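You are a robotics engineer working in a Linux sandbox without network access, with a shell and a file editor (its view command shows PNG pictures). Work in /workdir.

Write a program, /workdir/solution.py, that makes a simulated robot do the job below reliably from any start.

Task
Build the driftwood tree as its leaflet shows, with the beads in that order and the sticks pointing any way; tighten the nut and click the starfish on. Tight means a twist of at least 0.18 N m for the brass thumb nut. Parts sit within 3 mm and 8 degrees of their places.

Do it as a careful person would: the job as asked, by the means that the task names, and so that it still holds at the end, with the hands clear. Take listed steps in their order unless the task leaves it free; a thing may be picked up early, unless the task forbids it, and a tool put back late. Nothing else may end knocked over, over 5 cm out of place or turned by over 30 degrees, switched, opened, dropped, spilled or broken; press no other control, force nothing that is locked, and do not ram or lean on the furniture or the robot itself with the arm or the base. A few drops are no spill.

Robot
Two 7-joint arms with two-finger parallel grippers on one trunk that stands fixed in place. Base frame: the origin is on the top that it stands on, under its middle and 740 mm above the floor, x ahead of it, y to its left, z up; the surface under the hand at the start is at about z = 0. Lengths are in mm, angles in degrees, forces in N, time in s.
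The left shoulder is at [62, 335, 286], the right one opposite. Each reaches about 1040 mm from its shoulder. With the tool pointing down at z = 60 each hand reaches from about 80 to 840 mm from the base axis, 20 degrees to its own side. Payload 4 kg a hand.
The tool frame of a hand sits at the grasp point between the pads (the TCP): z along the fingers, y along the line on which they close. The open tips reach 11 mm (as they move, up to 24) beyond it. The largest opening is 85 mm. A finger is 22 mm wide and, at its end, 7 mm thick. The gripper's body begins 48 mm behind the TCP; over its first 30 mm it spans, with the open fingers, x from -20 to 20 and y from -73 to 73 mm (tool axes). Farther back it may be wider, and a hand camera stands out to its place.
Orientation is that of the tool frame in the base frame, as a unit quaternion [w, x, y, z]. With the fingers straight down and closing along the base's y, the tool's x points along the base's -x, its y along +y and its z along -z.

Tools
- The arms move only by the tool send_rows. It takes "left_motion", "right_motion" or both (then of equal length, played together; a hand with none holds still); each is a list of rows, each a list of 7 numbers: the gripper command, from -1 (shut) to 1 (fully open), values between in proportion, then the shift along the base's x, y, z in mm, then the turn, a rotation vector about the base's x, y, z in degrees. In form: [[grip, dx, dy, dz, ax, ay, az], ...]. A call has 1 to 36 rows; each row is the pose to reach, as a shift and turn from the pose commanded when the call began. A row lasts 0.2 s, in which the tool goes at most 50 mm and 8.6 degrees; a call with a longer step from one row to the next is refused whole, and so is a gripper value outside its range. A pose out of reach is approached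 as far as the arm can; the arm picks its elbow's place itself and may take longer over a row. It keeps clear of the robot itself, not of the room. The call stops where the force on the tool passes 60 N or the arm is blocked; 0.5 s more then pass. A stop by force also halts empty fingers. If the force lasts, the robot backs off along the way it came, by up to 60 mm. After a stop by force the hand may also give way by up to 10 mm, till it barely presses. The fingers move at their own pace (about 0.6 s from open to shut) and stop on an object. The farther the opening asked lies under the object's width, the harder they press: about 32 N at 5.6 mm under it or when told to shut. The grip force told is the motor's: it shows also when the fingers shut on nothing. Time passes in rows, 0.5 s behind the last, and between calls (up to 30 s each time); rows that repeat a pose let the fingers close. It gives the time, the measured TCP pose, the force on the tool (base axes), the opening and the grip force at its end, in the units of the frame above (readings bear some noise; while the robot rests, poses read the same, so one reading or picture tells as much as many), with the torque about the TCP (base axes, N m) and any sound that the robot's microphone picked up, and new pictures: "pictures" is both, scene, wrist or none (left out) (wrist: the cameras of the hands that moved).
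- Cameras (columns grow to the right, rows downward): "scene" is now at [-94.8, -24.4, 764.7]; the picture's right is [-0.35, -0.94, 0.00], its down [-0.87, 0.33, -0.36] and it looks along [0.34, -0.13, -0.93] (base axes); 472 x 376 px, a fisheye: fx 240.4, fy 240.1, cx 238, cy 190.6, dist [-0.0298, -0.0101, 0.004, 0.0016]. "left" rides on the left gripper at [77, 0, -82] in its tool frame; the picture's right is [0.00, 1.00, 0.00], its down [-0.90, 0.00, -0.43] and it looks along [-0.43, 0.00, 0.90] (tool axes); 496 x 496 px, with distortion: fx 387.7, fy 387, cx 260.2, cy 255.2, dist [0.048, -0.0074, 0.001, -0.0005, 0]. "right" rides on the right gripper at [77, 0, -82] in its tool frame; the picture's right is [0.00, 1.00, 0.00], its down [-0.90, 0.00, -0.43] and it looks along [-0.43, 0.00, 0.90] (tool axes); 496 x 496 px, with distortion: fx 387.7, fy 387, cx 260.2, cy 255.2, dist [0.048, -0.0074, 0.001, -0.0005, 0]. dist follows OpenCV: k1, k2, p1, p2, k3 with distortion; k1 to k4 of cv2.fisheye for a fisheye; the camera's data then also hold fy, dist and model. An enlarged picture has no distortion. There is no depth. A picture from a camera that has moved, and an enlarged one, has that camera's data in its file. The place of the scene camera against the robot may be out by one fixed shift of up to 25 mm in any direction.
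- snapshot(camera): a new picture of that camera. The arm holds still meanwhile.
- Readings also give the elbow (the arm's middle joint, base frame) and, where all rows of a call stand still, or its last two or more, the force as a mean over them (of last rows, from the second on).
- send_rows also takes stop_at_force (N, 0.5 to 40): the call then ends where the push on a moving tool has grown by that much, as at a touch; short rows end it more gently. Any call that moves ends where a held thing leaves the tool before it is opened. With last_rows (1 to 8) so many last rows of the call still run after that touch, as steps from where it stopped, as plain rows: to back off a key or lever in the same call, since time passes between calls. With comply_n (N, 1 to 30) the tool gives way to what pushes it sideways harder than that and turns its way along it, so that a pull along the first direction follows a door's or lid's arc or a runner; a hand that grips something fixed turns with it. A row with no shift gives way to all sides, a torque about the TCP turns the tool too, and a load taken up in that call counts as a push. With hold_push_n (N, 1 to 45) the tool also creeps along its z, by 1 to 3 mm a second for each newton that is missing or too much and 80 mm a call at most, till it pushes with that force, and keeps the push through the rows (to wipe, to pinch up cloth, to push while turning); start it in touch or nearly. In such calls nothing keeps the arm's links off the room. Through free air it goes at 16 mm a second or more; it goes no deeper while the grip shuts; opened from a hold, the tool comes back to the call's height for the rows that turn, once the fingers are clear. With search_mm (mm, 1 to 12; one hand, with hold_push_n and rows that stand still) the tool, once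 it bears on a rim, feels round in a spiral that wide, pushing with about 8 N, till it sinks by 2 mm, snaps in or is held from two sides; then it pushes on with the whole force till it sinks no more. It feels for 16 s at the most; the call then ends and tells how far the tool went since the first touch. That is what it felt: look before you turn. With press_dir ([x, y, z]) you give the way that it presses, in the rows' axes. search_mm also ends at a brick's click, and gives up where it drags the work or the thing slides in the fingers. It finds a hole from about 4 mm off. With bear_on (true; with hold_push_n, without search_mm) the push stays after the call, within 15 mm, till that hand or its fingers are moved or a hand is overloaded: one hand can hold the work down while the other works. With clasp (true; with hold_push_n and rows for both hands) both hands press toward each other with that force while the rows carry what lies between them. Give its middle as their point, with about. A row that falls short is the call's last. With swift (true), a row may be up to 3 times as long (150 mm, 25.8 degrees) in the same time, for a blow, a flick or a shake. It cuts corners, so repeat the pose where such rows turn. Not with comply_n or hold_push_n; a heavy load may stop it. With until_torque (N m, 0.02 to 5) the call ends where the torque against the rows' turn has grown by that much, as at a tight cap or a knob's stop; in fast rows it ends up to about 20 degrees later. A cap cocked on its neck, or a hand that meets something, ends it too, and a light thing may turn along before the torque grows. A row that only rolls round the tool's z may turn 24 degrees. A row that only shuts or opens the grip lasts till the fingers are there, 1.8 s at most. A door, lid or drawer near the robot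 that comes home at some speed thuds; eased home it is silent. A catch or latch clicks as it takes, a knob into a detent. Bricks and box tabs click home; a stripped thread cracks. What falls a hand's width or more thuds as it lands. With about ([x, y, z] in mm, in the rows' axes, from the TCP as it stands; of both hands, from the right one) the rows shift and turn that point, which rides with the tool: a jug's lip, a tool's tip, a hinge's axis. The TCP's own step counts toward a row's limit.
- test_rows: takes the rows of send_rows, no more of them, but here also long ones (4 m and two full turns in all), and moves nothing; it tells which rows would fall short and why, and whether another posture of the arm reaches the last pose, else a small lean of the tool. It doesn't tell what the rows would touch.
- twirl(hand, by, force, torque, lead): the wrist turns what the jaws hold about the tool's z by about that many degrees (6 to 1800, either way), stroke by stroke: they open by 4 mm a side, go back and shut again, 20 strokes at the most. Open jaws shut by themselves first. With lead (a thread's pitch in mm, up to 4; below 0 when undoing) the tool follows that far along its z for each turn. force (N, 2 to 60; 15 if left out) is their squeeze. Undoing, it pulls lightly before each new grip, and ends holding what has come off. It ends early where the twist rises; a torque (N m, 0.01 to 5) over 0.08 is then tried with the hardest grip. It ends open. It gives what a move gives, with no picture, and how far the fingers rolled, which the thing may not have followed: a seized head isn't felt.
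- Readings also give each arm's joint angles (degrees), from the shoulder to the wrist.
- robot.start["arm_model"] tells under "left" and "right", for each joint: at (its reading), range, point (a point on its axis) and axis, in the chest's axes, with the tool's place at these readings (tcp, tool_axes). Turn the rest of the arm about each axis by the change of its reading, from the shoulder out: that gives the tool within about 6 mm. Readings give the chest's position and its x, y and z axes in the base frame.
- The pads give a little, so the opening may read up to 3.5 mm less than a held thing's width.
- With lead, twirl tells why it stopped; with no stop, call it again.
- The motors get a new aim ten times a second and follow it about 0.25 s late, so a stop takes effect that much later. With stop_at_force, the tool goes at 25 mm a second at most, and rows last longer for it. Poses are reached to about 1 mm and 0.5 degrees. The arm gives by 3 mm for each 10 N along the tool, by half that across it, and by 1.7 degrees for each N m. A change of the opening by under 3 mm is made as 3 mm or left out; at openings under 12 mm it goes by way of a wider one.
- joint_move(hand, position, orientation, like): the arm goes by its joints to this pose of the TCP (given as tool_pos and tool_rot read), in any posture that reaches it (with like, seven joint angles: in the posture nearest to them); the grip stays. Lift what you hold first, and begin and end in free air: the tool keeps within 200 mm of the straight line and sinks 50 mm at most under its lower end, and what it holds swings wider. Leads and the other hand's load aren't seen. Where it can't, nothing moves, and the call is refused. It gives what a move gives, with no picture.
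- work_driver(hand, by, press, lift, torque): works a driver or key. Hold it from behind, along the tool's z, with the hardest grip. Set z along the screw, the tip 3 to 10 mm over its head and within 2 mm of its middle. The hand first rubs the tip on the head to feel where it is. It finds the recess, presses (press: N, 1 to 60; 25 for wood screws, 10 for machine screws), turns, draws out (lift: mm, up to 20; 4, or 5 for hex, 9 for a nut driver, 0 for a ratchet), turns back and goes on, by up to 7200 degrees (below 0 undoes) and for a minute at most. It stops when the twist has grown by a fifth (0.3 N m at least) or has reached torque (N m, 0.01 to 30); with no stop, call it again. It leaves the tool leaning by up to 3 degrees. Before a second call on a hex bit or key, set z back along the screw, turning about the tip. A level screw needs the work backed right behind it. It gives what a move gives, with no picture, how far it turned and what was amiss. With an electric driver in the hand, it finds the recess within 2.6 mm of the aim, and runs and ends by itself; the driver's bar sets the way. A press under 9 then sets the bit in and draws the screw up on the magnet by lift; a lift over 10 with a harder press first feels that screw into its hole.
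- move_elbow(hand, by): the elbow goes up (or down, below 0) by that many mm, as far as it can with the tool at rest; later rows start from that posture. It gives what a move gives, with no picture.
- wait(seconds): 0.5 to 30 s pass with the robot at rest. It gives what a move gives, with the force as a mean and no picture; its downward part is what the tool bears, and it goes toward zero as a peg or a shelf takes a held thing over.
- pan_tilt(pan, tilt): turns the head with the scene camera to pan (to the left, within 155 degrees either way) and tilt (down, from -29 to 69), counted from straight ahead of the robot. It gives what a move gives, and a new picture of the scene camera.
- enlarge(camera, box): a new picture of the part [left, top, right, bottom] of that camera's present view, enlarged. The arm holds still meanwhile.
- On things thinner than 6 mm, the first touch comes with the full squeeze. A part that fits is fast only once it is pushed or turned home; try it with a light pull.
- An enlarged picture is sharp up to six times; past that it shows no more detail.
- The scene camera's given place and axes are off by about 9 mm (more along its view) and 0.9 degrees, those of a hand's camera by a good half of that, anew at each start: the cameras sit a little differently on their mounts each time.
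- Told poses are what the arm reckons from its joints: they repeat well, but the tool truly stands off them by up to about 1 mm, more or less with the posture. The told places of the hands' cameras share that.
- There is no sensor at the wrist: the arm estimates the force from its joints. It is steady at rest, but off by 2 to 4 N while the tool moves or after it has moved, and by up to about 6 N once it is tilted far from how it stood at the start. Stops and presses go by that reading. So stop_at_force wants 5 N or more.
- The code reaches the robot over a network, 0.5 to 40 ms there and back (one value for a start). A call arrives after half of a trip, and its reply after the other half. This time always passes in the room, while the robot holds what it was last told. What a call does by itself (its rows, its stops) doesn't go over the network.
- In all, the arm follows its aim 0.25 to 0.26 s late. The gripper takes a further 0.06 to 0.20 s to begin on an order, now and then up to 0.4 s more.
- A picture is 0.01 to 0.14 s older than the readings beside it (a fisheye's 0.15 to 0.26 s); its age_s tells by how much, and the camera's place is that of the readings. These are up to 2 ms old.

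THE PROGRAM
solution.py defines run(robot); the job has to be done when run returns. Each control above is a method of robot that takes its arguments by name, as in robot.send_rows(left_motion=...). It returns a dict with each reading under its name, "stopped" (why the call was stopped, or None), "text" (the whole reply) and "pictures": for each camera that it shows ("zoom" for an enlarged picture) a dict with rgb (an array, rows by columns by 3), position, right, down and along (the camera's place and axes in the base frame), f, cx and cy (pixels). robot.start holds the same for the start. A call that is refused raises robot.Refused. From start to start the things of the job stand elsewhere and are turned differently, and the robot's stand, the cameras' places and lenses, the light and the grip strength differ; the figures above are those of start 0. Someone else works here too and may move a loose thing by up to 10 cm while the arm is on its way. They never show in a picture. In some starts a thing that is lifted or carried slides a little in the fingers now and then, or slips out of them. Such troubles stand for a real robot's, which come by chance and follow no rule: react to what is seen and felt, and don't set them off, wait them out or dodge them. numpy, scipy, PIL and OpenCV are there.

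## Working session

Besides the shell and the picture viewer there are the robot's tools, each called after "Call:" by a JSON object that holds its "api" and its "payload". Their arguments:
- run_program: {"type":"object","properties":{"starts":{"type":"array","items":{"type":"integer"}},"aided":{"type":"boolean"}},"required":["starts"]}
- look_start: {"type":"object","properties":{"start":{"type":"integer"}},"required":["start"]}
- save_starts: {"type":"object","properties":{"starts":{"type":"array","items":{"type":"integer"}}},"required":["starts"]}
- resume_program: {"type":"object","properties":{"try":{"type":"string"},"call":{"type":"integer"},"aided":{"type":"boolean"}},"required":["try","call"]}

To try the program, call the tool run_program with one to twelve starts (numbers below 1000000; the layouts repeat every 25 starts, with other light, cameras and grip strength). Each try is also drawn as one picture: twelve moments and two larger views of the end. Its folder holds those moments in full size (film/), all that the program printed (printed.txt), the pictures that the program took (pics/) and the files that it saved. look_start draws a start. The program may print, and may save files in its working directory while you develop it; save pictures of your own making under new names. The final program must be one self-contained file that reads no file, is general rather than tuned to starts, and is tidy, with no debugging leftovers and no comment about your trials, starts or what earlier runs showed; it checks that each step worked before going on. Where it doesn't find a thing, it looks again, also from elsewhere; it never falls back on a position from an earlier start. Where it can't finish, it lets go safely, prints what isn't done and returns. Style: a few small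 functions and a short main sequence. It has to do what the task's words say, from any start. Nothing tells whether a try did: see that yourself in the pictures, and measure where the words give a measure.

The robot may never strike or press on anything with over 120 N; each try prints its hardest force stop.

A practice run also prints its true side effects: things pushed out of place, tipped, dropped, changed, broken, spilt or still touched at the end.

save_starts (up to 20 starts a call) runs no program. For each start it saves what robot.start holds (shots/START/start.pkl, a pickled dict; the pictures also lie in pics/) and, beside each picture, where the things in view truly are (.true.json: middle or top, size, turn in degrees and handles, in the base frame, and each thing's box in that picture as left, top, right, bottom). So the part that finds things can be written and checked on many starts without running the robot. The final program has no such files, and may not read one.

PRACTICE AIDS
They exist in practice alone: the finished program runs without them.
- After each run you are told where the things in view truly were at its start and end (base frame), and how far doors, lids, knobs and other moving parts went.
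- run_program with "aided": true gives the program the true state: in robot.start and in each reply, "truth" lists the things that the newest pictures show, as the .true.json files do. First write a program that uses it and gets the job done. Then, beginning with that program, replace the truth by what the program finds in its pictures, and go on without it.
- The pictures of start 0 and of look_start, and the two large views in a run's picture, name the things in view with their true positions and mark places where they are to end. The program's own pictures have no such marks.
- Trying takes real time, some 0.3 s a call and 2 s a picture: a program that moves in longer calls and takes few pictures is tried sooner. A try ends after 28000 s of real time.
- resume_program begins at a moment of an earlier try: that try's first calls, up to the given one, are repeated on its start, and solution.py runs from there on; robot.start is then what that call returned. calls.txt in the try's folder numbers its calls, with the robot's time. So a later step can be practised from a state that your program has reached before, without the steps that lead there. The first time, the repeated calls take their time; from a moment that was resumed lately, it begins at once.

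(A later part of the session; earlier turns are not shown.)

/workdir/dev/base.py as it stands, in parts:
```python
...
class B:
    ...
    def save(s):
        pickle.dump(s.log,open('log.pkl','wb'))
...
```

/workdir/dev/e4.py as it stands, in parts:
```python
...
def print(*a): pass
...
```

```bash
cd /workdir; cat solution.py | sed -n 815,1250p
```

```text
# ---------------------------------------------------------------- choosing a way

PLAY = 14  # how much wider than a part the fingers come to it and leave it


def cheapest(stances):
    return min(stances, key=lambda stance: stance.cost)


def ready_hold(part):
    """The tilt at which a part is picked for the rod, the tilt there, and its hole's mouth in the tool frame."""
    tilt = 0 if part is NUT else THREAD_TILT
    if part is STAR:
        return tilt, tilt - STAR_LEAN, grasp_point(part, tilt) + STAR_MOUTH @ attitude(0, tilt)
    return tilt, tilt, grasp_point(part, tilt)


def swerves(bench, xy):
    """Where a hand may come down on its way to a place: above it, or farther from a shoulder or the tree."""
    hazards = (xy - bench.foot.xy, 130), (xy - SHOULDER[:2] * [1, np.sign(xy[1])], 180)
    return [np.zeros(2)] + [200 * normalise(away) - away for away, near in hazards if apart(away, 0) < near]


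def table_stance(bench, hand, blocks, part, place, tilt, bias=0):
    """How a hand best takes a part from a place on the table, or lays it there."""
    headings = np.add(place.heading, [0] if part is STAR else [0, 180] if part in STICKS else ROUND)
    return cheapest(find_stance(hand, blocks, at_height(place.xy, 0), headings, tilt, grasp_point(part, tilt),
                                (85, part.width + PLAY), bias + swerve.any() / 2, swerve)
                    for swerve in swerves(bench, place.xy))


def rod_stance(bench, hand, part):
    """A way onto the rod that leaves room to get at the parts still on the table."""
    blocks, seat = bench.scenery + bench.outlines(but=part), at_height(bench.foot.xy, bench.seat())
    bias, spines = penalty(room_for(blocks, part, seat, ROUND), 10), spine(part, seat, ROUND)[..., :2]
    for other, place in bench.loose.items():
        if other is not part:
            bias += np.exp((90 - apart(spines, place.xy).min(axis=1)) / 25)
    return find_stance(hand, blocks, seat, ROUND, *ready_hold(part)[1:], [part.width + PLAY] * 2, bias)


def pick_stance(bench, blocks, part, place, onward):
    """The best grip from which the same hand goes on to one of the onward stances."""
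    return cheapest(table_stance(bench, s.hand, blocks, part, place, ready_hold(part)[0], s.cost) for s in onward)


def lay_stance(bench, hand):
    """A way to a free spot from which the held part can be taken to the rod."""
    part, _, skew, origin = hand.load
    blocks, onward = bench.around(part), [rod_stance(bench, h, part) for h in bench.hands]
    spots = np.mgrid[170:580:30, -700:450:30, 0:1].reshape(3, -1).T
    room = room_for(blocks + [bench.edge], part, spots[:, None], ROUND)
    lays = []
    for index in np.argsort(-np.minimum(room, 45) + bench.dice.uniform(0, 25, room.shape), axis=None)[:500]:
        spot, heading = np.unravel_index(index, room.shape)
        place = Place(spots[spot, :2], ROUND[heading])
        bias = penalty(room[spot, heading], 15) + min(pick_stance(bench, blocks, part, place, onward).cost, 50)
        lays.append(table_stance(bench, hand, blocks, part, Place(place.xy, place.heading + skew), origin.tilt, bias))
        if len(lays) > 80 and cheapest(lays).cost < cheapest(onward).cost + 4:
            break
    return cheapest(lays)


def detour_stance(bench, blocks, part):
    """The best grip of all, whatever may follow."""
    xy, heading = bench.loose[part]
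    return cheapest(table_stance(bench, hand, blocks, part, Place(xy, heading + skew), tilt, tilt < 0)
                    for hand, skew, tilt in product(bench.hands, (0, 180), TILTS))


def nudge_stance(bench, part):
    """A way down beside a part from which the shut fingers push it to where it has room, and that push."""
    (xy, heading), blocks, tip = bench.loose[part], bench.around(part), finger_reach(0) * UP
    options = []
    for slant, hand, tilt, swerve in product(ROUND[::2], bench.hands, TILTS[::2], swerves(bench, xy)):
        way, (along, across) = unit(heading + slant), abs(unit(slant)) + 1e-6
        edge = min(part.length / 2 / along, part.width / 2 / across)
        start, push = at_height(xy - (edge + 18) * way, 3 + abs(tilt) / 6), at_height(65 * way, 0)
        bias = along + min(penalty(room_for(blocks + [bench.edge], part, at_height(xy + 55 * way, 0), heading), 15), 8)
        stance = find_stance(hand, blocks, start, ROUND[::2], tilt, tip, (0, 0), bias, swerve)
        gap = hand_gap(blocks, hand_spheres(0), stance.position + np.outer([0.5, 1], push), stance.top.axes).min()
        options.append((stance._replace(cost=stance.cost + penalty(gap + 8, 8)), push))
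    return min(options, key=lambda option: option[0].cost)


# ---------------------------------------------------------------- the steps

TWIST = 0.25  # N m; well over what counts as tight, and short of where the fingers slip
HOLE_RINGS, NUT_RINGS = (3.6, 4.6), (3.1, 13.3)  # radii of the round edges that show from above


def sight_rod(hand, xy, half):
    view = hand.look(at_height(xy, ROD_TOP), half + 8)
    tip = find_rod_tip(view, xy, half)
    if tip is None:
        raise Setback("the rod's tip is not where it was")
    return view, tip


def circle_rod(bench, hand):
    """Sights of the rod's tip from far and near, on sides as unlike as the hand can reach."""
    xy, sights, bias = bench.foot.xy, [], bench.dice.uniform(0, 0.5, len(ROUND))
    for aside in (32, -32, 32):
        stance = cheapest(find_stance(hand, bench.scenery, at_height(xy, ROD_TOP + 45), ROUND, tilt,
                                      np.array([0, aside, 0]), bias=bias + tilt / 40) for tilt in (0, 45))
        if stance.cost < 8:
            bias += 4 * np.exp(-(wrap(ROUND - stance.heading) / 70) ** 2)
            sights.append(sight_rod(bench.go(stance), xy, 24))
            hand.move(stance.position)
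            sights.append(sight_rod(hand, sights[-1][1], 18))
    return sights


def fit_mount(sights, xy, doubt):
    """The camera's shift and turn under which all sights of the rod's tip agree, and that place near xy."""
    pixels, usual = [view.pixel(at_height(tip, ROD_TOP - 1)) for view, tip in sights], np.r_[np.zeros(6), xy]

    def misses(guess):
        tip = at_height(guess[6:], ROD_TOP - 1)
        views = [view.adjust(view.tint[:2], guess[:6]) for view, _ in sights]
        off = [(v.pixel(tip) - pixel) * apart(tip, v.origin) / v.picture["f"] for v, pixel in zip(views, pixels)]
        return np.r_[(guess - usual) / [4, 4, 8, 0.5, 0.5, 0.5, doubt, doubt], np.ravel(off) / 0.3]

    solution = least_squares(misses, least_squares(misses, usual, loss="soft_l1").x, loss="cauchy")
    if np.sum(apart(solution.fun[6:].reshape(-1, 2), 0) > 6) > len(sights) // 5:
        raise Setback("the sights of the rod's tip disagree")
    return solution.x[:6], solution.x[6:]


def calibrate(bench):
    """Finds how the hand cameras sit; the nearer hand goes first, and places the rod for the other."""
    for hand, doubt in zip(sorted(bench.hands, key=lambda h: -h.side * bench.foot.xy[1]), (20, 1)):
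        hand.mount, xy = fit_mount(circle_rod(bench, hand), bench.foot.xy, doubt)
        bench.foot = Place(xy, bench.foot.heading)
    bench.take_stock()
    bench.fixtures = bench.scenery + [bench.edge]


def sight_part(hand, part, place):
    """A part's place from a close look."""
    finds = find_parts(hand.look(), place.xy, part.length / 2 + 45, 0.7)
    for named, found, _ in finds:
        if (named is part or named is SOME_STICK and part in STICKS) and apart(found.xy, place.xy) < 16:
            swing = wrap(found.heading - place.heading, 180) if part.length > part.width else 0
            if abs(swing) < 12:
                return found.xy, swing
    raise Setback("it is not where it was")


def pick(bench, part, stance, look_heights=(KNEE, 45)):
    """Comes down on a part, aiming anew after each look, and grips and lifts it."""
    hand, place, heading = bench.go(stance), bench.loose[part], stance.heading
    point, swerve = grasp_point(part, stance.tilt), hand.shaft - stance.position[:2]
    hand.set_opening(85)
    for height in look_heights:
        axes = attitude(heading, stance.tilt)
        hand.move(at_height(place.xy + swerve * height / KNEE, height) - axes @ point, axes)
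        if height < KNEE or apart(swerve, 0) < 20:
            xy, swing = sight_part(hand, part, place)
            place, heading = Place(xy, place.heading + swing), heading + swing
    axes = attitude(heading, stance.tilt)
    hand.set_opening(part.width + PLAY)
    hand.move(at_height(place.xy, part.height + 6) - axes @ point, axes)
    if hand.lower(at_height(place.xy, 0) - axes @ point, 8) > 3:
        raise Setback("the fingers met something")
    hand.set_opening(0)
    if abs(hand.opening - part.width + 2) > 5:
        raise Setback("the fingers did not close on it")
    hand.load, bench.misses = Load(part, point, heading - place.heading, stance._replace(position=hand.aim[0])), 0
    del bench.loose[part]
    hand.rise()


def come_down(bench, stance, height):
    """Takes a hand to a height above a stance on the table, round its swerve if it has one."""
    hand = bench.go(stance)
    if apart(hand.shaft, stance.position[:2]) > 8:
        hand.move(at_height(hand.shaft, stance.position[2] + KNEE))
    hand.move(stance.position + height * UP)
    return hand


def lay_down(bench, stance):
    """Sets the held part on the table, and lets go of it."""
    hand = come_down(bench, stance, 22)
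    part, point, skew, _ = hand.load
    hand.lower(stance.position, 7)
    hand.let_go(PLAY)
    bench.loose[part] = Place((hand.position + hand.axes @ point)[:2], stance.heading - skew)
    hand.rise()


def nudge(bench, part):
    """Sweeps the shut fingers through a part's place: high, to tip it flat, then low, to shift it."""
    stance, push = nudge_stance(bench, part)
    stance.hand.set_opening(0)
    hand = come_down(bench, stance, 30)
    for start in (stance.position + 17 * UP, stance.position):
        if hand.lower(start, 8) < 3:
            hand.lower(start + push, 8)
            hand.move(start)
    hand.rise()


def turn_over(bench, part):
    """Turns a disc over in two quarter turns, with a new grip while it stands on its edge."""
    blocks, spot = bench.around(part), at_height(bench.loose[part].xy, 0)
    pairs = ([find_stance(hand, blocks, spot, [heading], tilt, grasp_point(part, tilt))
              for tilt in (THREAD_TILT, THREAD_TILT - 90)] for hand, heading in product(bench.hands, ROUND))
    forward, backward = min(pairs, key=lambda pair: pair[0].cost + pair[1].cost)
    for look_heights in ((KNEE, 45), ()):
        pick(bench, part, forward, look_heights)
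        lay_down(bench, backward)


def fetch(bench, part):
    """Picks a part up ready for the rod; one that lies badly for that is first laid elsewhere."""
    if part not in bench.loose:
        raise Setback("it is not in sight")
    bench.misses += 1
    if bench.misses > 2 and bench.misses % 2:
        nudge(bench, part)
        raise Setback("it cannot be gripped as it lies")
    blocks, onward = bench.around(part), [rod_stance(bench, hand, part) for hand in bench.hands]
    stance = pick_stance(bench, blocks, part, bench.loose[part], onward)
    if not stance.cost < cheapest(onward).cost + 3:
        detour = detour_stance(bench, blocks, part)
        pick(bench, part, detour)
        lay_down(bench, lay_stance(bench, detour.hand))
        stance = pick_stance(bench, blocks, part, bench.loose[part], onward)
    pick(bench, part, stance)
    return stance.hand


def find_hole(hand):
    """The mouth of the held part's hole in the tool frame, from a look between the fingers."""
    part, point, _, _ = hand.load
    top = hand.position + hand.axes @ point + (part.height - 0.5) * UP
    hole = find_rings(hand.look(top, 18), top, NUT_RINGS if part is NUT else HOLE_RINGS)
    if hole is None:
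        raise Setback("its hole is not in sight between the fingers")
    return point + at_height(hole - top[:2], 0) @ hand.axes


def locate_rod(bench, stance):
    """Takes a hand beside the rod, and measures where the rod's tip is; a look from the side only checks that."""
    ahead, aside = unit(stance.heading), unit(stance.heading + 90)
    shift = at_height(-36 * ahead - 26 * aside, 15) if stance.tilt >= 0 else at_height(-30 * ahead, 45)
    bench.go(stance).move(stance.position + shift + (ROD_TOP - bench.seat()) * UP)
    tip = sight_rod(stance.hand, bench.foot.xy, 14)[1]
    if stance.tilt >= 0 or abs(aside @ (tip - bench.foot.xy)) > 4:
        bench.foot = Place(tip, bench.foot.heading)


def start_on_rod(bench, hand, mouth):
    """Feeds a held part's hole over the rod's tip; gives the TCP's place for the mouth at height 0."""
    bottom = at_height(bench.foot.xy, 0) - hand.aim[1] @ mouth
    for height in (20, 5):
        hand.move(bottom + (ROD_TOP + height) * UP)
    if hand.lower(bottom + (ROD_TOP - 7) * UP, 9) > 3:
        hand.send(np.zeros((1, 6)), hold_push_n=8, search_mm=3, press_dir=[0, 0, -1])
        bottom = at_height(hand.position, bottom[2])
    if hand.position[2] - bottom[2] > ROD_TOP - 4:
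        raise Setback("its hole missed the rod")
    return bottom


def thread(bench, part):
    """Takes a part down the rod as far as it slides."""
    hand = fetch(bench, part)
    stance = rod_stance(bench, hand, part)
    locate_rod(bench, stance)
    bottom = start_on_rod(bench, hand, ready_hold(part)[2] if part is STAR else find_hole(hand))
    gap = hand.lower(bottom + (bench.seat() + 0.5) * UP, 7 if part in (NUT, STAR) else 12)
    if part is NUT and gap < 2.5:
        hand.rise()
        lay_down(bench, lay_stance(bench, hand))
        turn_over(bench, part)
        raise Setback("its thread does not catch that way up")
    hand.let_go(2 * PLAY)
    hand.move(hand.aim[0] - (part.height + 10) * hand.axes[:, 2])
    hand.rise()
    if part is not STAR and not tops_the_tree(bench, hand, part):
        raise Setback("it is not seen on the tree")
    bench.fitted[part] = stance.heading


def tops_the_tree(bench, hand, part):
    """Whether a hand above the tree sees the part, rather than the one before it, round the rod."""
    top = at_height(bench.foot.xy, bench.seat() + part.height - 1)
    patch = Patch(hand.look(top, 40), top, 12, 0.5)
    tints = patch.sample(patch.tint, top[:2] + np.vstack([radius * RING for radius in range(5, 11)]))
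    beneath = [COLLAR, *(other.tint for other in bench.fitted)][-1]
    nearest = np.argmin([apart(tints, tint) for tint in (TABLE, part.tint, beneath, BRASS)], axis=0)
    return np.mean(nearest == 1) > (0.55 if part in STICKS else 0.25)


def come_over(bench, height, opening, heading=0, bias=0):
    """Brings the handier hand, pointing down, high over the rod to work at a height there."""
    target = at_height(bench.foot.xy, height)
    hand = bench.go(cheapest(find_stance(h, bench.scenery, target, heading + ROUND, 0, bias=bias) for h in bench.hands))
    hand.set_opening(opening)
    return hand


def tighten(bench):
    """Runs the nut down its thread and tightens it."""
    top, height = at_height(bench.foot.xy, bench.seat() + 3), THREAD_START + finger_reach(NUT.width)
    hand = come_over(bench, height, NUT.width + PLAY)
    hand.move(at_height(top[:2] - 50 * unit(bench.tried[-1].heading), height + 60))
    xy = find_rings(hand.look(top, 28), top, NUT_RINGS[1:])
    if xy is None:
        raise Setback("the nut is not in sight on the rod")
    bench.foot = Place(xy, bench.foot.heading)
    hand.move(at_height(xy, height + 30))
    for _ in range(8):
        if hand.lower(at_height(xy, height), 9) > 3:
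            raise Setback("the fingers met something")
        if "torque asked for" in hand.twirl(720, TWIST):
            break
    else:
        raise Setback("the nut does not come tight")
    hand.twirl(60, TWIST + 0.05)
    hand.rise()


def press_star(bench, side, force):
    """Pinches the starfish's faces, which sets it upright and along a side of the foot, and pushes it down the rod.

    Tells whether it is there. One that stands edge on to the fingers does not turn, and is not pushed.
    """
    pinch = at_height(bench.foot.xy, STAR_GRIP + finger_reach(STAR_THICKNESS))
    hand = come_over(bench, pinch[2], 75, bench.foot.heading + 90 * side, 50 * abs(unit(ROUND)[:, 1]))
    hand.move(pinch + 32 * UP)
    if hand.lower(pinch, 8) < 3:
        hand.set_opening(0)
    width = hand.opening
    if abs(width - STAR_THICKNESS) < 5:
        hand.lower(pinch - 22 * UP, force)
    hand.set_opening(75)
    hand.rise()
    return width > STAR_THICKNESS / 2


def click_on(bench):
    """Presses the starfish home till it clicks: along either side of the foot, lightly and then harder."""
    nearest = 1 + round((bench.fitted[STAR] - bench.foot.heading) / 90)
    for side, force in enumerate((20, 20, 32, 32), nearest):
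        if not press_star(bench, side, force):
            raise Setback("it is not felt on the rod")
        if any("snap" in hand.heard for hand in bench.hands):
            return
    raise Setback("it does not click")


def fit(bench, part):
    """Puts a part on the tree, and makes the nut and the starfish fast."""
    if part not in bench.fitted:
        thread(bench, part)
    if part is NUT:
        tighten(bench)
    if part is STAR:
        click_on(bench)


def free_hands(bench):
    """Leaves both hands empty, at travel height."""
    for hand in bench.hands:
        if hand.load:
            stuck = apart(hand.shaft, hand.load.origin.top.position[:2]) < 1
            lay_down(bench, hand.load.origin if stuck else lay_stance(bench, hand))
        elif not hand.parked:
            hand.let_go(PLAY)
            hand.rise()


def is_on_tree(bench, part):
    """Whether a part that got out of hand is on the rod; there, the starfish may be taken for one on the table."""
    if part is STAR:
        return press_star(bench, 0, 20)
    return part not in bench.loose and tops_the_tree(bench, come_over(bench, TRAVEL, 85), part)


def recover(bench, part=None):
    """Frees the hands and finds everything anew, the part in work too."""
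    bench.fitted.pop(part, None)
    free_hands(bench)
    bench.loose.pop(part, None)
    bench.survey()
    if part and is_on_tree(bench, part):
        bench.fitted[part] = bench.tried[-1].heading
        bench.loose.pop(part, None)
    elif part and part not in bench.loose:
        bench.seek_stray(part)


def persist(bench, step, *part):
    """Does a step, and after a setback looks round and tries again another way."""
    for hand in bench.hands:
        hand.shunned.clear()
    for attempt in range(12):
        try:
            if attempt:
                recover(bench, *part)
            return step(bench, *part)
        except Setback as setback:
            trouble = setback
            for stance in bench.tried[-2:]:
                stance.hand.shunned.append(stance)
    raise trouble


def withdraw(bench):
    """Leaves the hands empty and out of the way."""
    free_hands(bench)
    for hand in bench.hands:
        bench.park(hand)


def run(robot):
    bench, to_do = Bench(robot), list(ORDER)
    try:
        persist(bench, Bench.survey)
        persist(bench, calibrate)
        while to_do:
            persist(bench, fit, to_do[0])
            del to_do[0]
    except Setback as setback:
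        print(f"Stopped: {setback}. Not fitted:", ", ".join(part.name for part in to_do))
    try:
        persist(bench, withdraw)
    except Setback as setback:
        print(f"The hands are not parked: {setback}.")
```

View /workdir/runs/053_start809/film.png

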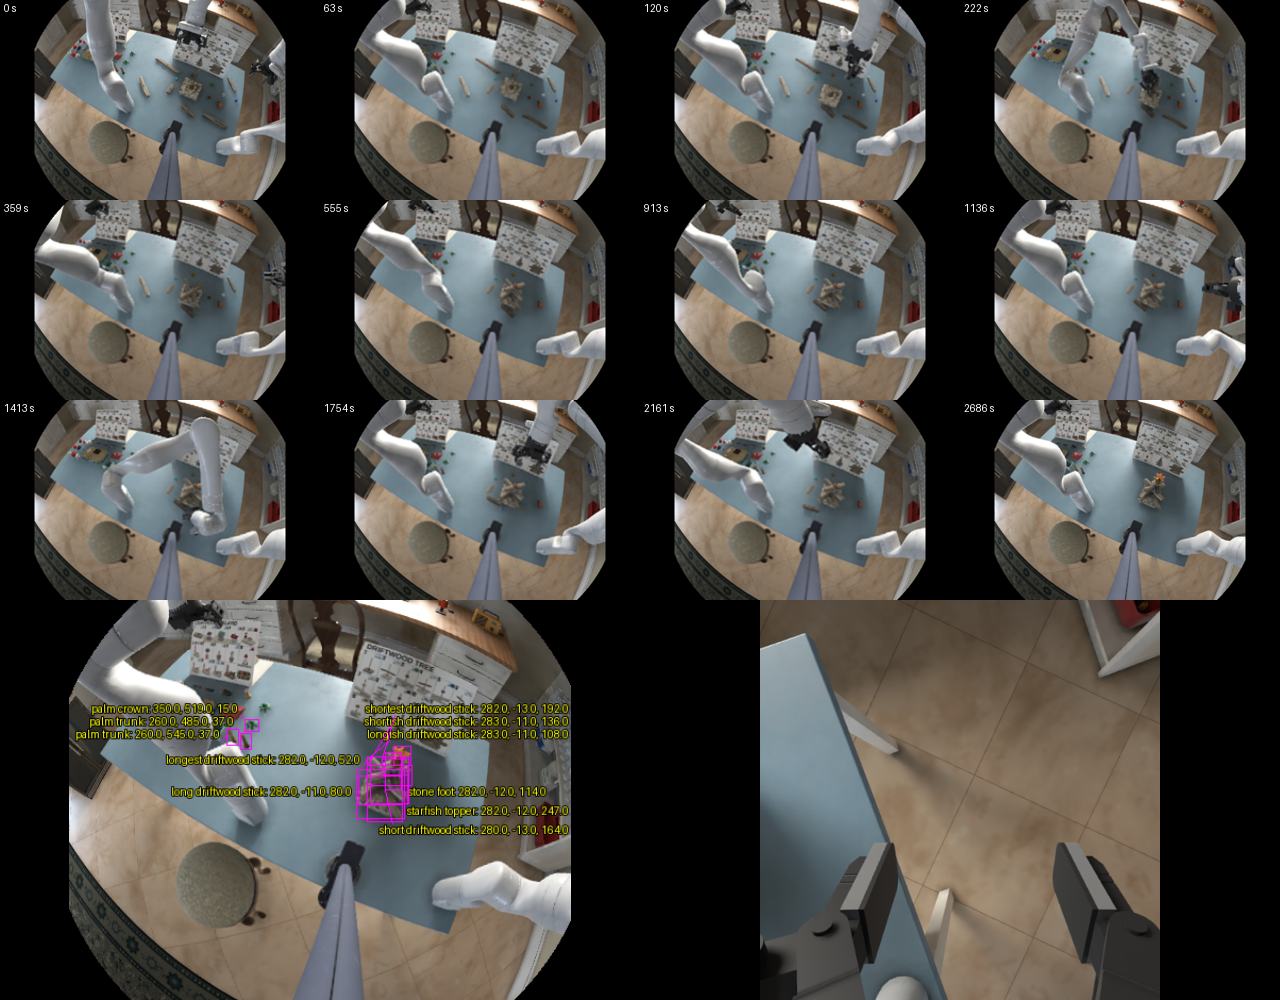

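```bash
cd /workdir; head -5 runs/053_start809/calls.txt | cut -c1-250; ls runs/053_start809/pics | wc -l; ls runs/053_start809/pics | head; awk 'NR>=360 && NR<=470' runs/053_start809/calls.txt | cut -c1-160
```

```text
1 1.3 s send_rows
2 2.0 s send_rows
3 10.0 s joint_move
4 10.7 s send_rows
5 16.2 s joint_move
774
000_left.json
000_left.png
000_right.json
000_right.png
000_scene.json
000_scene.png
008_left.json
008_left.png
010_left.json
010_left.png
360 635.4 s joint_move
361 635.4 s snapshot
362 638.1 s joint_move
363 638.1 s snapshot
364 642.5 s joint_move
365 642.6 s snapshot
366 653.3 s send_rows
367 654.5 s joint_move
368 660.1 s joint_move
369 662.8 s send_rows
370 663.9 s send_rows
371 667.0 s send_rows
372 668.1 s send_rows
373 669.4 s send_rows
374 672.5 s send_rows
375 673.6 s send_rows
376 676.5 s send_rows
377 677.5 s send_rows
378 678.8 s send_rows
379 682.5 s joint_move
380 682.5 s snapshot
381 686.7 s joint_move
382 686.7 s snapshot
383 688.6 s joint_move
384 688.7 s snapshot
385 691.4 s joint_move
386 691.4 s snapshot
387 694.8 s joint_move
388 694.8 s snapshot
389 695.6 s send_rows
390 700.9 s joint_move
391 703.7 s joint_move
392 703.7 s snapshot
393 707.9 s joint_move
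394 707.9 s snapshot
395 710.0 s joint_move
396 710.0 s snapshot
397 712.7 s joint_move
398 712.7 s snapshot
399 716.1 s joint_move
400 716.1 s snapshot
401 722.0 s send_rows
402 727.3 s joint_move
403 729.4 s joint_move
404 729.4 s snapshot
405 734.6 s joint_move
406 734.6 s snapshot
407 736.9 s joint_move
408 737.0 s snapshot
409 739.7 s joint_move
410 739.7 s snapshot
411 743.4 s joint_move
412 743.5 s snapshot
413 744.3 s send_rows
414 747.7 s joint_move
415 749.8 s joint_move
416 749.8 s snapshot
417 755.0 s joint_move
418 755.0 s snapshot
419 757.1 s joint_move
420 757.2 s snapshot
421 760.1 s joint_move
422 760.1 s snapshot
423 766.3 s joint_move
424 766.4 s snapshot
425 775.0 s send_rows
426 777.7 s joint_move
427 780.0 s joint_move
428 780.0 s snapshot
429 785.5 s joint_move
430 785.5 s snapshot
431 788.7 s joint_move
432 788.7 s snapshot
433 792.5 s joint_move
434 792.5 s snapshot
435 798.5 s joint_move
436 798.5 s snapshot
437 799.4 s send_rows
438 802.1 s joint_move
439 804.5 s joint_move
440 804.6 s snapshot
441 809.0 s joint_move
442 809.1 s snapshot
443 811.2 s joint_move
444 811.2 s snapshot
445 813.9 s joint_move
446 813.9 s snapshot
447 817.1 s joint_move
448 817.2 s snapshot
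449 834.4 s joint_move
450 835.1 s send_rows
451 835.2 s enlarge
452 841.2 s send_rows
453 841.9 s send_rows
454 847.3 s joint_move
455 850.0 s joint_move
456 850.0 s snapshot
457 854.2 s joint_move
458 854.3 s snapshot
459 856.3 s joint_move
460 856.4 s snapshot
461 859.1 s joint_move
462 859.1 s snapshot
463 862.5 s joint_move
464 862.5 s snapshot
465 863.3 s send_rows
466 868.6 s joint_move
467 871.4 s joint_move
468 871.4 s snapshot
469 875.6 s joint_move
470 875.6 s snapshot
```

```bash
cd /workdir; cat > dev/seq.py <<'E'
import sys,re
L=[l.split() for l in open(f'/workdir/runs/{sys.argv[1]}/calls.txt')]
code={'send_rows':'r','joint_move':'J','snapshot':'S','enlarge':'E','twirl':'T'}
s=''.join(code.get(l[3],'?') for l in L)
a=int(sys.argv[2]) if len(sys.argv)>2 else 0
for i in range(a,len(s),100):
    print(i+1, L[i][1], s[i:i+100])
E
python3 dev/seq.py 053_start809; echo; python3 dev/seq.py 053_start823; cat runs/053_start809/pics/008_left.json | head -c 900
```

```text
1 1.3 rrJrJSJSJSJSJSrJJSJSJSJSJSJJErErrrJSJSJSJSJSrJJSJSJSJSJSJErErJErErJErErJJErErJErErJErErJrrSrSrrrrrJJ
101 211.9 rEErrrrrrrEJrrSrSrrrrrJJrEErrrrrrrEJrrSrSrrrrrJJJJrrrrJJrrSrSrrrrrJJJrEErrrrrrrEJrrSrSrrrrrJJJrEErrr
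201 374.0 rrrrEJJrrSrSrrrrrJJJJJrEErrrrrrrEJJrrSrSrrrrrJJrEErrrrrrrEJrrSrSrrrrrJJJJJrEErrrrrrrEJrrSrSrrrrrJJrE
301 522.4 ErrrrrrrErrJJSJSJSJSJSrJJSJSJSJSJSJrrSrrrrJJSJSJSJSJSrJJSJSJSJSJSrJJrrrrrrrrrrJSJSJSJSJSrJJSJSJSJSJS
401 722.0 rJJSJSJSJSJSrJJSJSJSJSJSrJJSJSJSJSJSrJJSJSJSJSJSJrErrJJSJSJSJSJSrJJSJSJSJSJSrJJSJSJSJSJSrJJSJSJSJSJS
501 942.9 rJJSJSJSJSJSrJJSJSJSJSJSJJrErJJrrrrrrrrrJJSJSJSJSJSrJJSJSJSJSJSrJJSJSJSJSJSrJJSJSJSJSJSrJJSJSJSJSJSr
601 1180.5 JJSJSJSJSJSJrErrJJSJSJSJSJSrJJSJSJSJSJSrJJSJSJSJSJSrJJSJSJSJSJSrJJSJSJSJSJSrJJSJSJSJSJSJrErJJrrrrrrr
701 1420.3 rrrJSJSJSJSJSrJJSJSJSJSJSrJJSJSJSJSJSrJJSJSJSJSJSrJJSJSJSJSJSrJJSJSJSJSJSJJrEJJrrSrrrJJSJSJSJSJSrJJS
801 1631.1 JSJSJSJSrJJSJSJSJSJSrJJSJSJSJSJSrJJSJSJSJSJSrJJSJSJSJSJSJrErJJrrrrrrrrJSJSJSJSJSrJJSJSJSJSJSrJJSJSJS
901 1850.7 JSJSrJJSJSJSJSJSrJJSJSJSJSJSrJJSJSJSJSJSJJrEJJrrSrrrJJSJSJSJSJSrJJSJSJSJSJSrJJSJSJSJSJSrJJSJSJSJSJSr
1001 2071.1 JJSJSJSJSJSrJJSJSJSJSJSrJJrrrrrrrrrrJSJSJSJSJSrJJSJSJSJSJSJrrSrSrrrrrJJJJJrrrrJJrrSrSrrrrrJJrEErrrrr
1101 2269.7 rrEJrrSrSrrrrrJrEErrrrrrrEJJrrSrSrrrrrJJJJJJJrEErrrrrrrEJJrrSrSrrrrrJrEErrrrrrrrrEJrrErrTrTrTTrJrrSr
1201 2586.3 SrrrrrJJJJJrrrrJJrrSrSrrrrrJJJJJJJrErrrrrrrrJJrrrrrrrrrJ

1 1.2 rrJrJSJSJSJSJSrJJSJSJSJSJSJJErErJErErJErErJJErErJErErJErErJJrrSrSrrrrrJJJJJJJrEErrrrrrrEJrrSrSrrrrrJ
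101 216.0 JJrEErrrrrrrEJrrSrSrrrrrJJJrEErrrrrrrEJrrSrSrrrrrJJJrEErrrrrrrEJJrrSrSrrrrrJJJJrEErrrrrrrEJrrSrSrrrr
201 360.0 rJJrEErrrrrrrEJrrSrSrrrrrJJJrrrrJrrSrSrrrrrrrrJJSJSJSJSJSrJJSJSJSJSJSJJrrSrSrrrrrJJJJJJJrEErrrrrrrEJ
301 532.3 rrSrSrrrrrJJJrEErrrrrrrEJJrrSrSrrrrrrrrJJSJSJSJSJSrJJSJSJSJSJSJJrrSrSrrrrrJJrEErrrrrrrEJrrSrSrrrrrJJ
401 689.5 JrEErrrrrrrEJrrSrSrrrrrJJJJJrrJSJSJSJSJSrJJSJSJSJSJSJrrSrSrrrJJSJSJSJSJSrJJSJSJSJSJSJrrSrSrrrJJSJSJS
501 870.9 JSJSrJJSJSJSJSJSrJrrrrrrrrrrJJSJSJSJSJSrJJSJSJSJSJSJrrSrSrrrrrJJJJrrrrJrrSrSrrrrrJJJrEErrrrrrrEJJrrS
601 1052.7 rSrrrrrJJrEErrrrrrrrEJrrErrTrTrTrTTrJrrSrSrrrrrJJJrrrrJJrrSrSrrrrrJJJJJJJrErrrrrrrrrrJJrrrrrrrrrJ
{"position": [262.3, 317.5, 555.8], "right": [-0.3407, -0.9402, -0.0015], "down": [-0.9402, 0.3407, 0.0098], "along": [-0.0087, 0.0048, -1.0], "f": 387.7, "cx": 260.2, "cy": 255.2, "fy": 387.0, "dist": [0.048, -0.0074, 0.001, -0.0005, 0], "model": "radial", "age_s": 0.032}
```

```bash
cd /workdir; ls runs/053_start809/pics | grep png | tr '\n' ' ' | cut -c1-6000; ls runs/053_start809/film
```

```text
000_left.png 000_right.png 000_scene.png 008_left.png 010_left.png 013_left.png 015_left.png 018_left.png 023_right.png 026_right.png 028_right.png 030_right.png 033_right.png 037_zoom.png 040_zoom.png 046_left.png 048_left.png 051_left.png 053_left.png 056_left.png 061_right.png 064_right.png 066_right.png 068_right.png 071_right.png 074_zoom.png 076_zoom.png 080_zoom.png 082_zoom.png 086_zoom.png 088_zoom.png 093_zoom.png 095_zoom.png 099_zoom.png 1000_right.png 1002_right.png 1007_zoom.png 1012_right.png 1018_left.png 101_zoom.png 1020_left.png 1022_left.png 1024_left.png 1026_left.png 1030_right.png 1032_right.png 1034_right.png 1036_right.png 1038_right.png 1042_left.png 1044_left.png 1046_left.png 1048_left.png 104_zoom.png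 1050_left.png 1054_right.png 1056_right.png 1059_right.png 1061_right.png 1063_right.png 1067_left.png 1069_left.png 1071_left.png 1073_left.png 1075_left.png 1079_right.png 107_zoom.png 1081_right.png 1083_right.png 1085_right.png 1087_right.png 1102_left.png 1105_left.png 1107_left.png 1109_left.png 1111_left.png 1115_right.png 1117_right.png 1119_right.png 1121_right.png 1123_right.png 1127_right.png 1129_right.png 113_left.png 1148_left.png 1150_left.png 1159_zoom.png 115_left.png 1160_zoom.png 1168_zoom.png 1173_left.png 1175_left.png 1183_zoom.png 1184_zoom.png 1192_zoom.png 1197_right.png 1199_right.png 1213_zoom.png 1214_zoom.png 1222_zoom.png 1227_left.png 1229_left.png 1237_zoom.png 1238_zoom.png 1248_zoom.png 1252_zoom.png 125_zoom.png 1267_left.png 1269_left.png 126_zoom.png 1288_right.png 1290_right.png 1304_zoom.png 135_zoom.png 139_left.png 141_left.png 151_zoom.png 152_zoom.png 161_zoom.png 166_left.png 168_left.png 188_right.png 190_right.png 201_zoom.png 202_zoom.png 211_zoom.png 215_right.png 217_right.png 228_zoom.png 229_zoom.png 238_zoom.png 243_left.png 245_left.png 258_zoom.png 259_zoom.png 268_zoom.png 273_right.png 275_right.png 285_zoom.png 286_zoom.png 294_zoom.png 299_right.png 301_right.png 313_zoom.png 314_zoom.png 323_zoom.png 327_right.png 329_right.png 338_zoom.png 339_zoom.png 348_zoom.png 353_left.png 355_left.png 357_left.png 359_left.png 362_left.png 366_right.png 368_right.png 370_right.png 372_right.png 374_right.png 379_right.png 386_left.png 388_left.png 390_left.png 392_left.png 394_left.png 399_right.png 401_right.png 403_right.png 405_right.png 407_right.png 423_left.png 425_left.png 427_left.png 429_left.png 431_left.png 436_right.png 438_right.png 440_right.png 442_right.png 444_right.png 448_left.png 451_left.png 453_left.png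 455_left.png 457_left.png 461_right.png 463_right.png 465_right.png 467_right.png 469_right.png 474_left.png 476_left.png 478_left.png 480_left.png 482_left.png 486_right.png 488_right.png 490_right.png 492_right.png 495_right.png 498_zoom.png 503_left.png 505_left.png 507_left.png 509_left.png 512_left.png 516_right.png 518_right.png 520_right.png 522_right.png 524_right.png 528_left.png 530_left.png 532_left.png 534_left.png 537_left.png 541_right.png 543_right.png 545_right.png 547_right.png 549_right.png 553_left.png 555_left.png 557_left.png 559_left.png 562_left.png 566_right.png 568_right.png 570_right.png 572_right.png 574_right.png 578_zoom.png 594_left.png 596_left.png 598_left.png 600_left.png 602_left.png 607_right.png 609_right.png 611_right.png 613_right.png 615_right.png 619_left.png 621_left.png 623_left.png 625_left.png 627_left.png 631_right.png 634_right.png 636_right.png 638_right.png 640_right.png 644_left.png 646_left.png 648_left.png 650_left.png 652_left.png 656_right.png 658_right.png 660_right.png 662_right.png 664_right.png 668_zoom.png 673_left.png 675_left.png 677_left.png 679_left.png 681_left.png 685_right.png 687_right.png 689_right.png 691_right.png 693_right.png 697_left.png 700_left.png 702_left.png 704_left.png 706_left.png 710_right.png 712_right.png 714_right.png 716_right.png 718_right.png 722_left.png 724_left.png 726_left.png 728_left.png 730_left.png 735_right.png 737_right.png 739_right.png 741_right.png 743_right.png 746_zoom.png 762_left.png 764_left.png 766_left.png 768_left.png 770_left.png 774_right.png 776_right.png 778_right.png 780_right.png 782_right.png 786_left.png 788_left.png 790_left.png 792_left.png 794_left.png 799_right.png 801_right.png 803_right.png 805_right.png 807_right.png 811_left.png 813_left.png 815_left.png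 817_left.png 819_left.png 823_right.png 825_right.png 827_right.png 829_right.png 831_right.png 836_zoom.png 841_right.png 847_left.png 849_left.png 851_left.png 853_left.png 855_left.png 859_right.png 861_right.png 863_right.png 865_right.png 867_right.png 871_left.png 874_left.png 876_left.png 878_left.png 880_left.png 884_right.png 886_right.png 888_right.png 890_right.png 892_right.png 896_left.png 898_left.png 900_left.png 902_left.png 904_left.png 908_right.png 910_right.png 912_right.png 914_right.png 916_right.png 920_zoom.png 933_left.png 935_left.png 937_left.png 939_left.png 941_left.png 945_right.png 947_right.png 949_right.png 951_right.png 953_right.png 957_left.png 959_left.png 962_left.png 964_left.png 966_left.png 970_right.png 972_right.png 974_right.png 976_right.png 978_right.png 982_left.png 984_left.png 986_left.png 988_left.png 990_left.png 994_right.png 996_right.png 998_right.png 
00_0s.png
01_63s.png
02_120s.png
03_222s.png
04_359s.png
05_555s.png
06_913s.png
07_1136s.png
08_1413s.png
09_1754s.png
10_2161s.png
11_2686s.png
```

```bash
cd /workdir; cat > dev/pics.py <<'E'
import sys,glob
from PIL import Image, ImageDraw
run=sys.argv[1]; names=sys.argv[2:]
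S=400; C=4
im=Image.new('RGB',(S*C,S*((len(names)+C-1)//C)))
for i,n in enumerate(names):
    f=glob.glob(f'/workdir/runs/{run}/pics/{int(n):03d}_*.png')[0]
    p=Image.open(f).convert('RGB').resize((S,S)); ImageDraw.Draw(p).text((4,4),f.split('/')[-1],fill=(255,255,0))
    im.paste(p,(S*(i%C),S*(i//C)))
im.save('/workdir/dev/m.png')
E
python3 dev/pics.py 053_start809 348 355 357 368 379 388 401 425 438 498 596 841
```

```text
(no output)
```

View /workdir/dev/m.png

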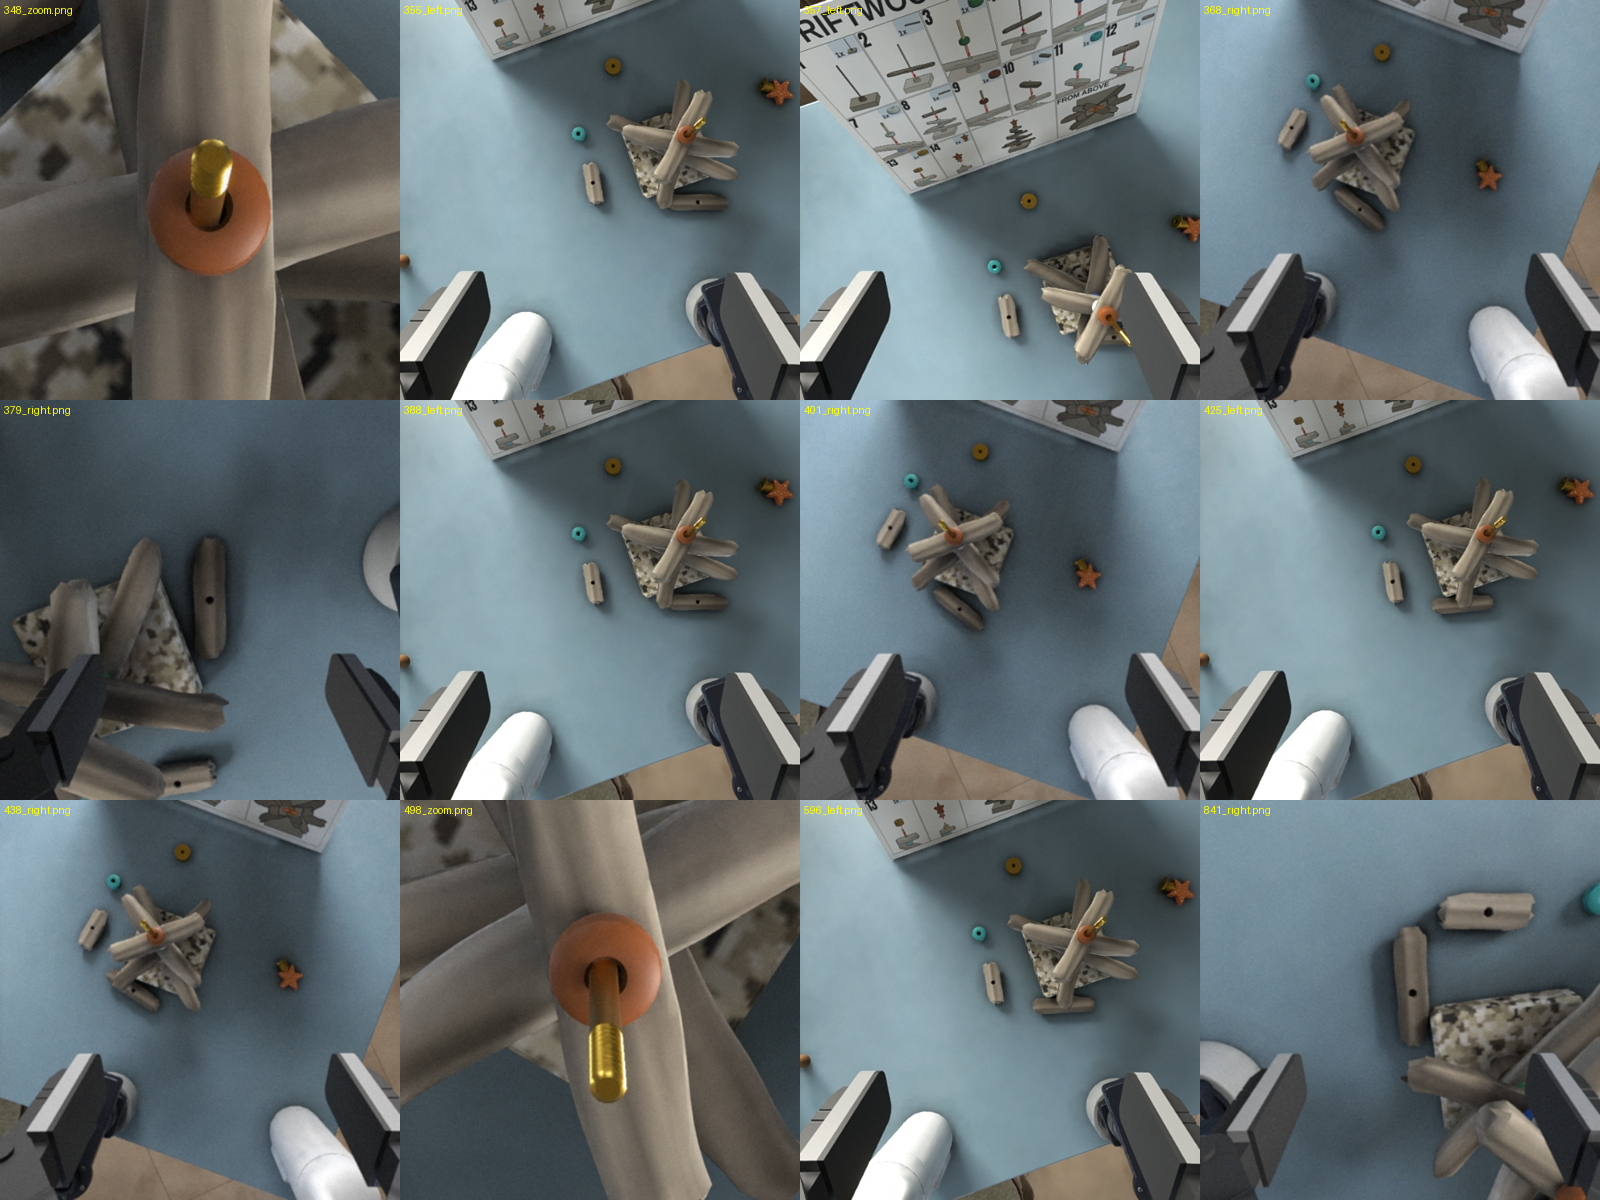

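```bash
cd /workdir; python3 dev/pics.py 053_start809 010 048 355 425 596 764 841 935 1012 1020 1105 1129; cp dev/m.png dev/m_a.png;  ls runs/053_start823/pics | grep png | tr '\n' ' ' | cut -c1-3000
```

```text
000_left.png 000_right.png 000_scene.png 008_left.png 010_left.png 013_left.png 015_left.png 018_left.png 023_right.png 026_right.png 028_right.png 030_right.png 033_right.png 038_zoom.png 040_zoom.png 044_zoom.png 046_zoom.png 050_zoom.png 052_zoom.png 058_zoom.png 060_zoom.png 064_zoom.png 066_zoom.png 070_zoom.png 072_zoom.png 081_left.png 083_left.png 100_zoom.png 101_zoom.png 110_zoom.png 115_left.png 117_left.png 128_zoom.png 129_zoom.png 138_zoom.png 142_left.png 144_left.png 156_zoom.png 157_zoom.png 165_zoom.png 170_left.png 172_left.png 183_zoom.png 184_zoom.png 192_zoom.png 198_right.png 200_right.png 212_zoom.png 213_zoom.png 222_zoom.png 226_right.png 228_right.png 238_zoom.png 239_zoom.png 247_zoom.png 252_right.png 254_right.png 271_right.png 273_right.png 285_left.png 287_left.png 289_left.png 291_left.png 293_left.png 298_right.png 300_right.png 302_right.png 304_right.png 306_right.png 312_left.png 314_left.png 329_zoom.png 330_zoom.png 338_zoom.png 343_left.png 345_left.png 355_zoom.png 356_zoom.png 364_zoom.png 370_right.png 372_right.png 383_left.png 386_left.png 388_left.png 390_left.png 392_left.png 396_right.png 398_right.png 400_right.png 402_right.png 404_right.png 410_left.png 412_left.png 421_zoom.png 422_zoom.png 430_zoom.png 435_left.png 437_left.png 447_zoom.png 448_zoom.png 456_zoom.png 460_left.png 462_left.png 477_left.png 479_left.png 481_left.png 483_left.png 485_left.png 490_right.png 492_right.png 494_right.png 496_right.png 498_right.png 502_right.png 504_right.png 511_left.png 513_left.png 515_left.png 517_left.png 519_left.png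 523_right.png 525_right.png 527_right.png 529_right.png 532_right.png 536_right.png 538_right.png 544_left.png 546_left.png 548_left.png 550_left.png 552_left.png 557_right.png 559_right.png 561_right.png 563_right.png 565_right.png 581_left.png 583_left.png 585_left.png 587_left.png 589_left.png 593_right.png 595_right.png 597_right.png 599_right.png 601_right.png 606_right.png 608_right.png 625_right.png 627_right.png 638_zoom.png 639_zoom.png 647_zoom.png 652_left.png 654_left.png 663_zoom.png 664_zoom.png 673_zoom.png 677_zoom.png 695_left.png 697_left.png 714_right.png 716_right.png 731_zoom.png 
```

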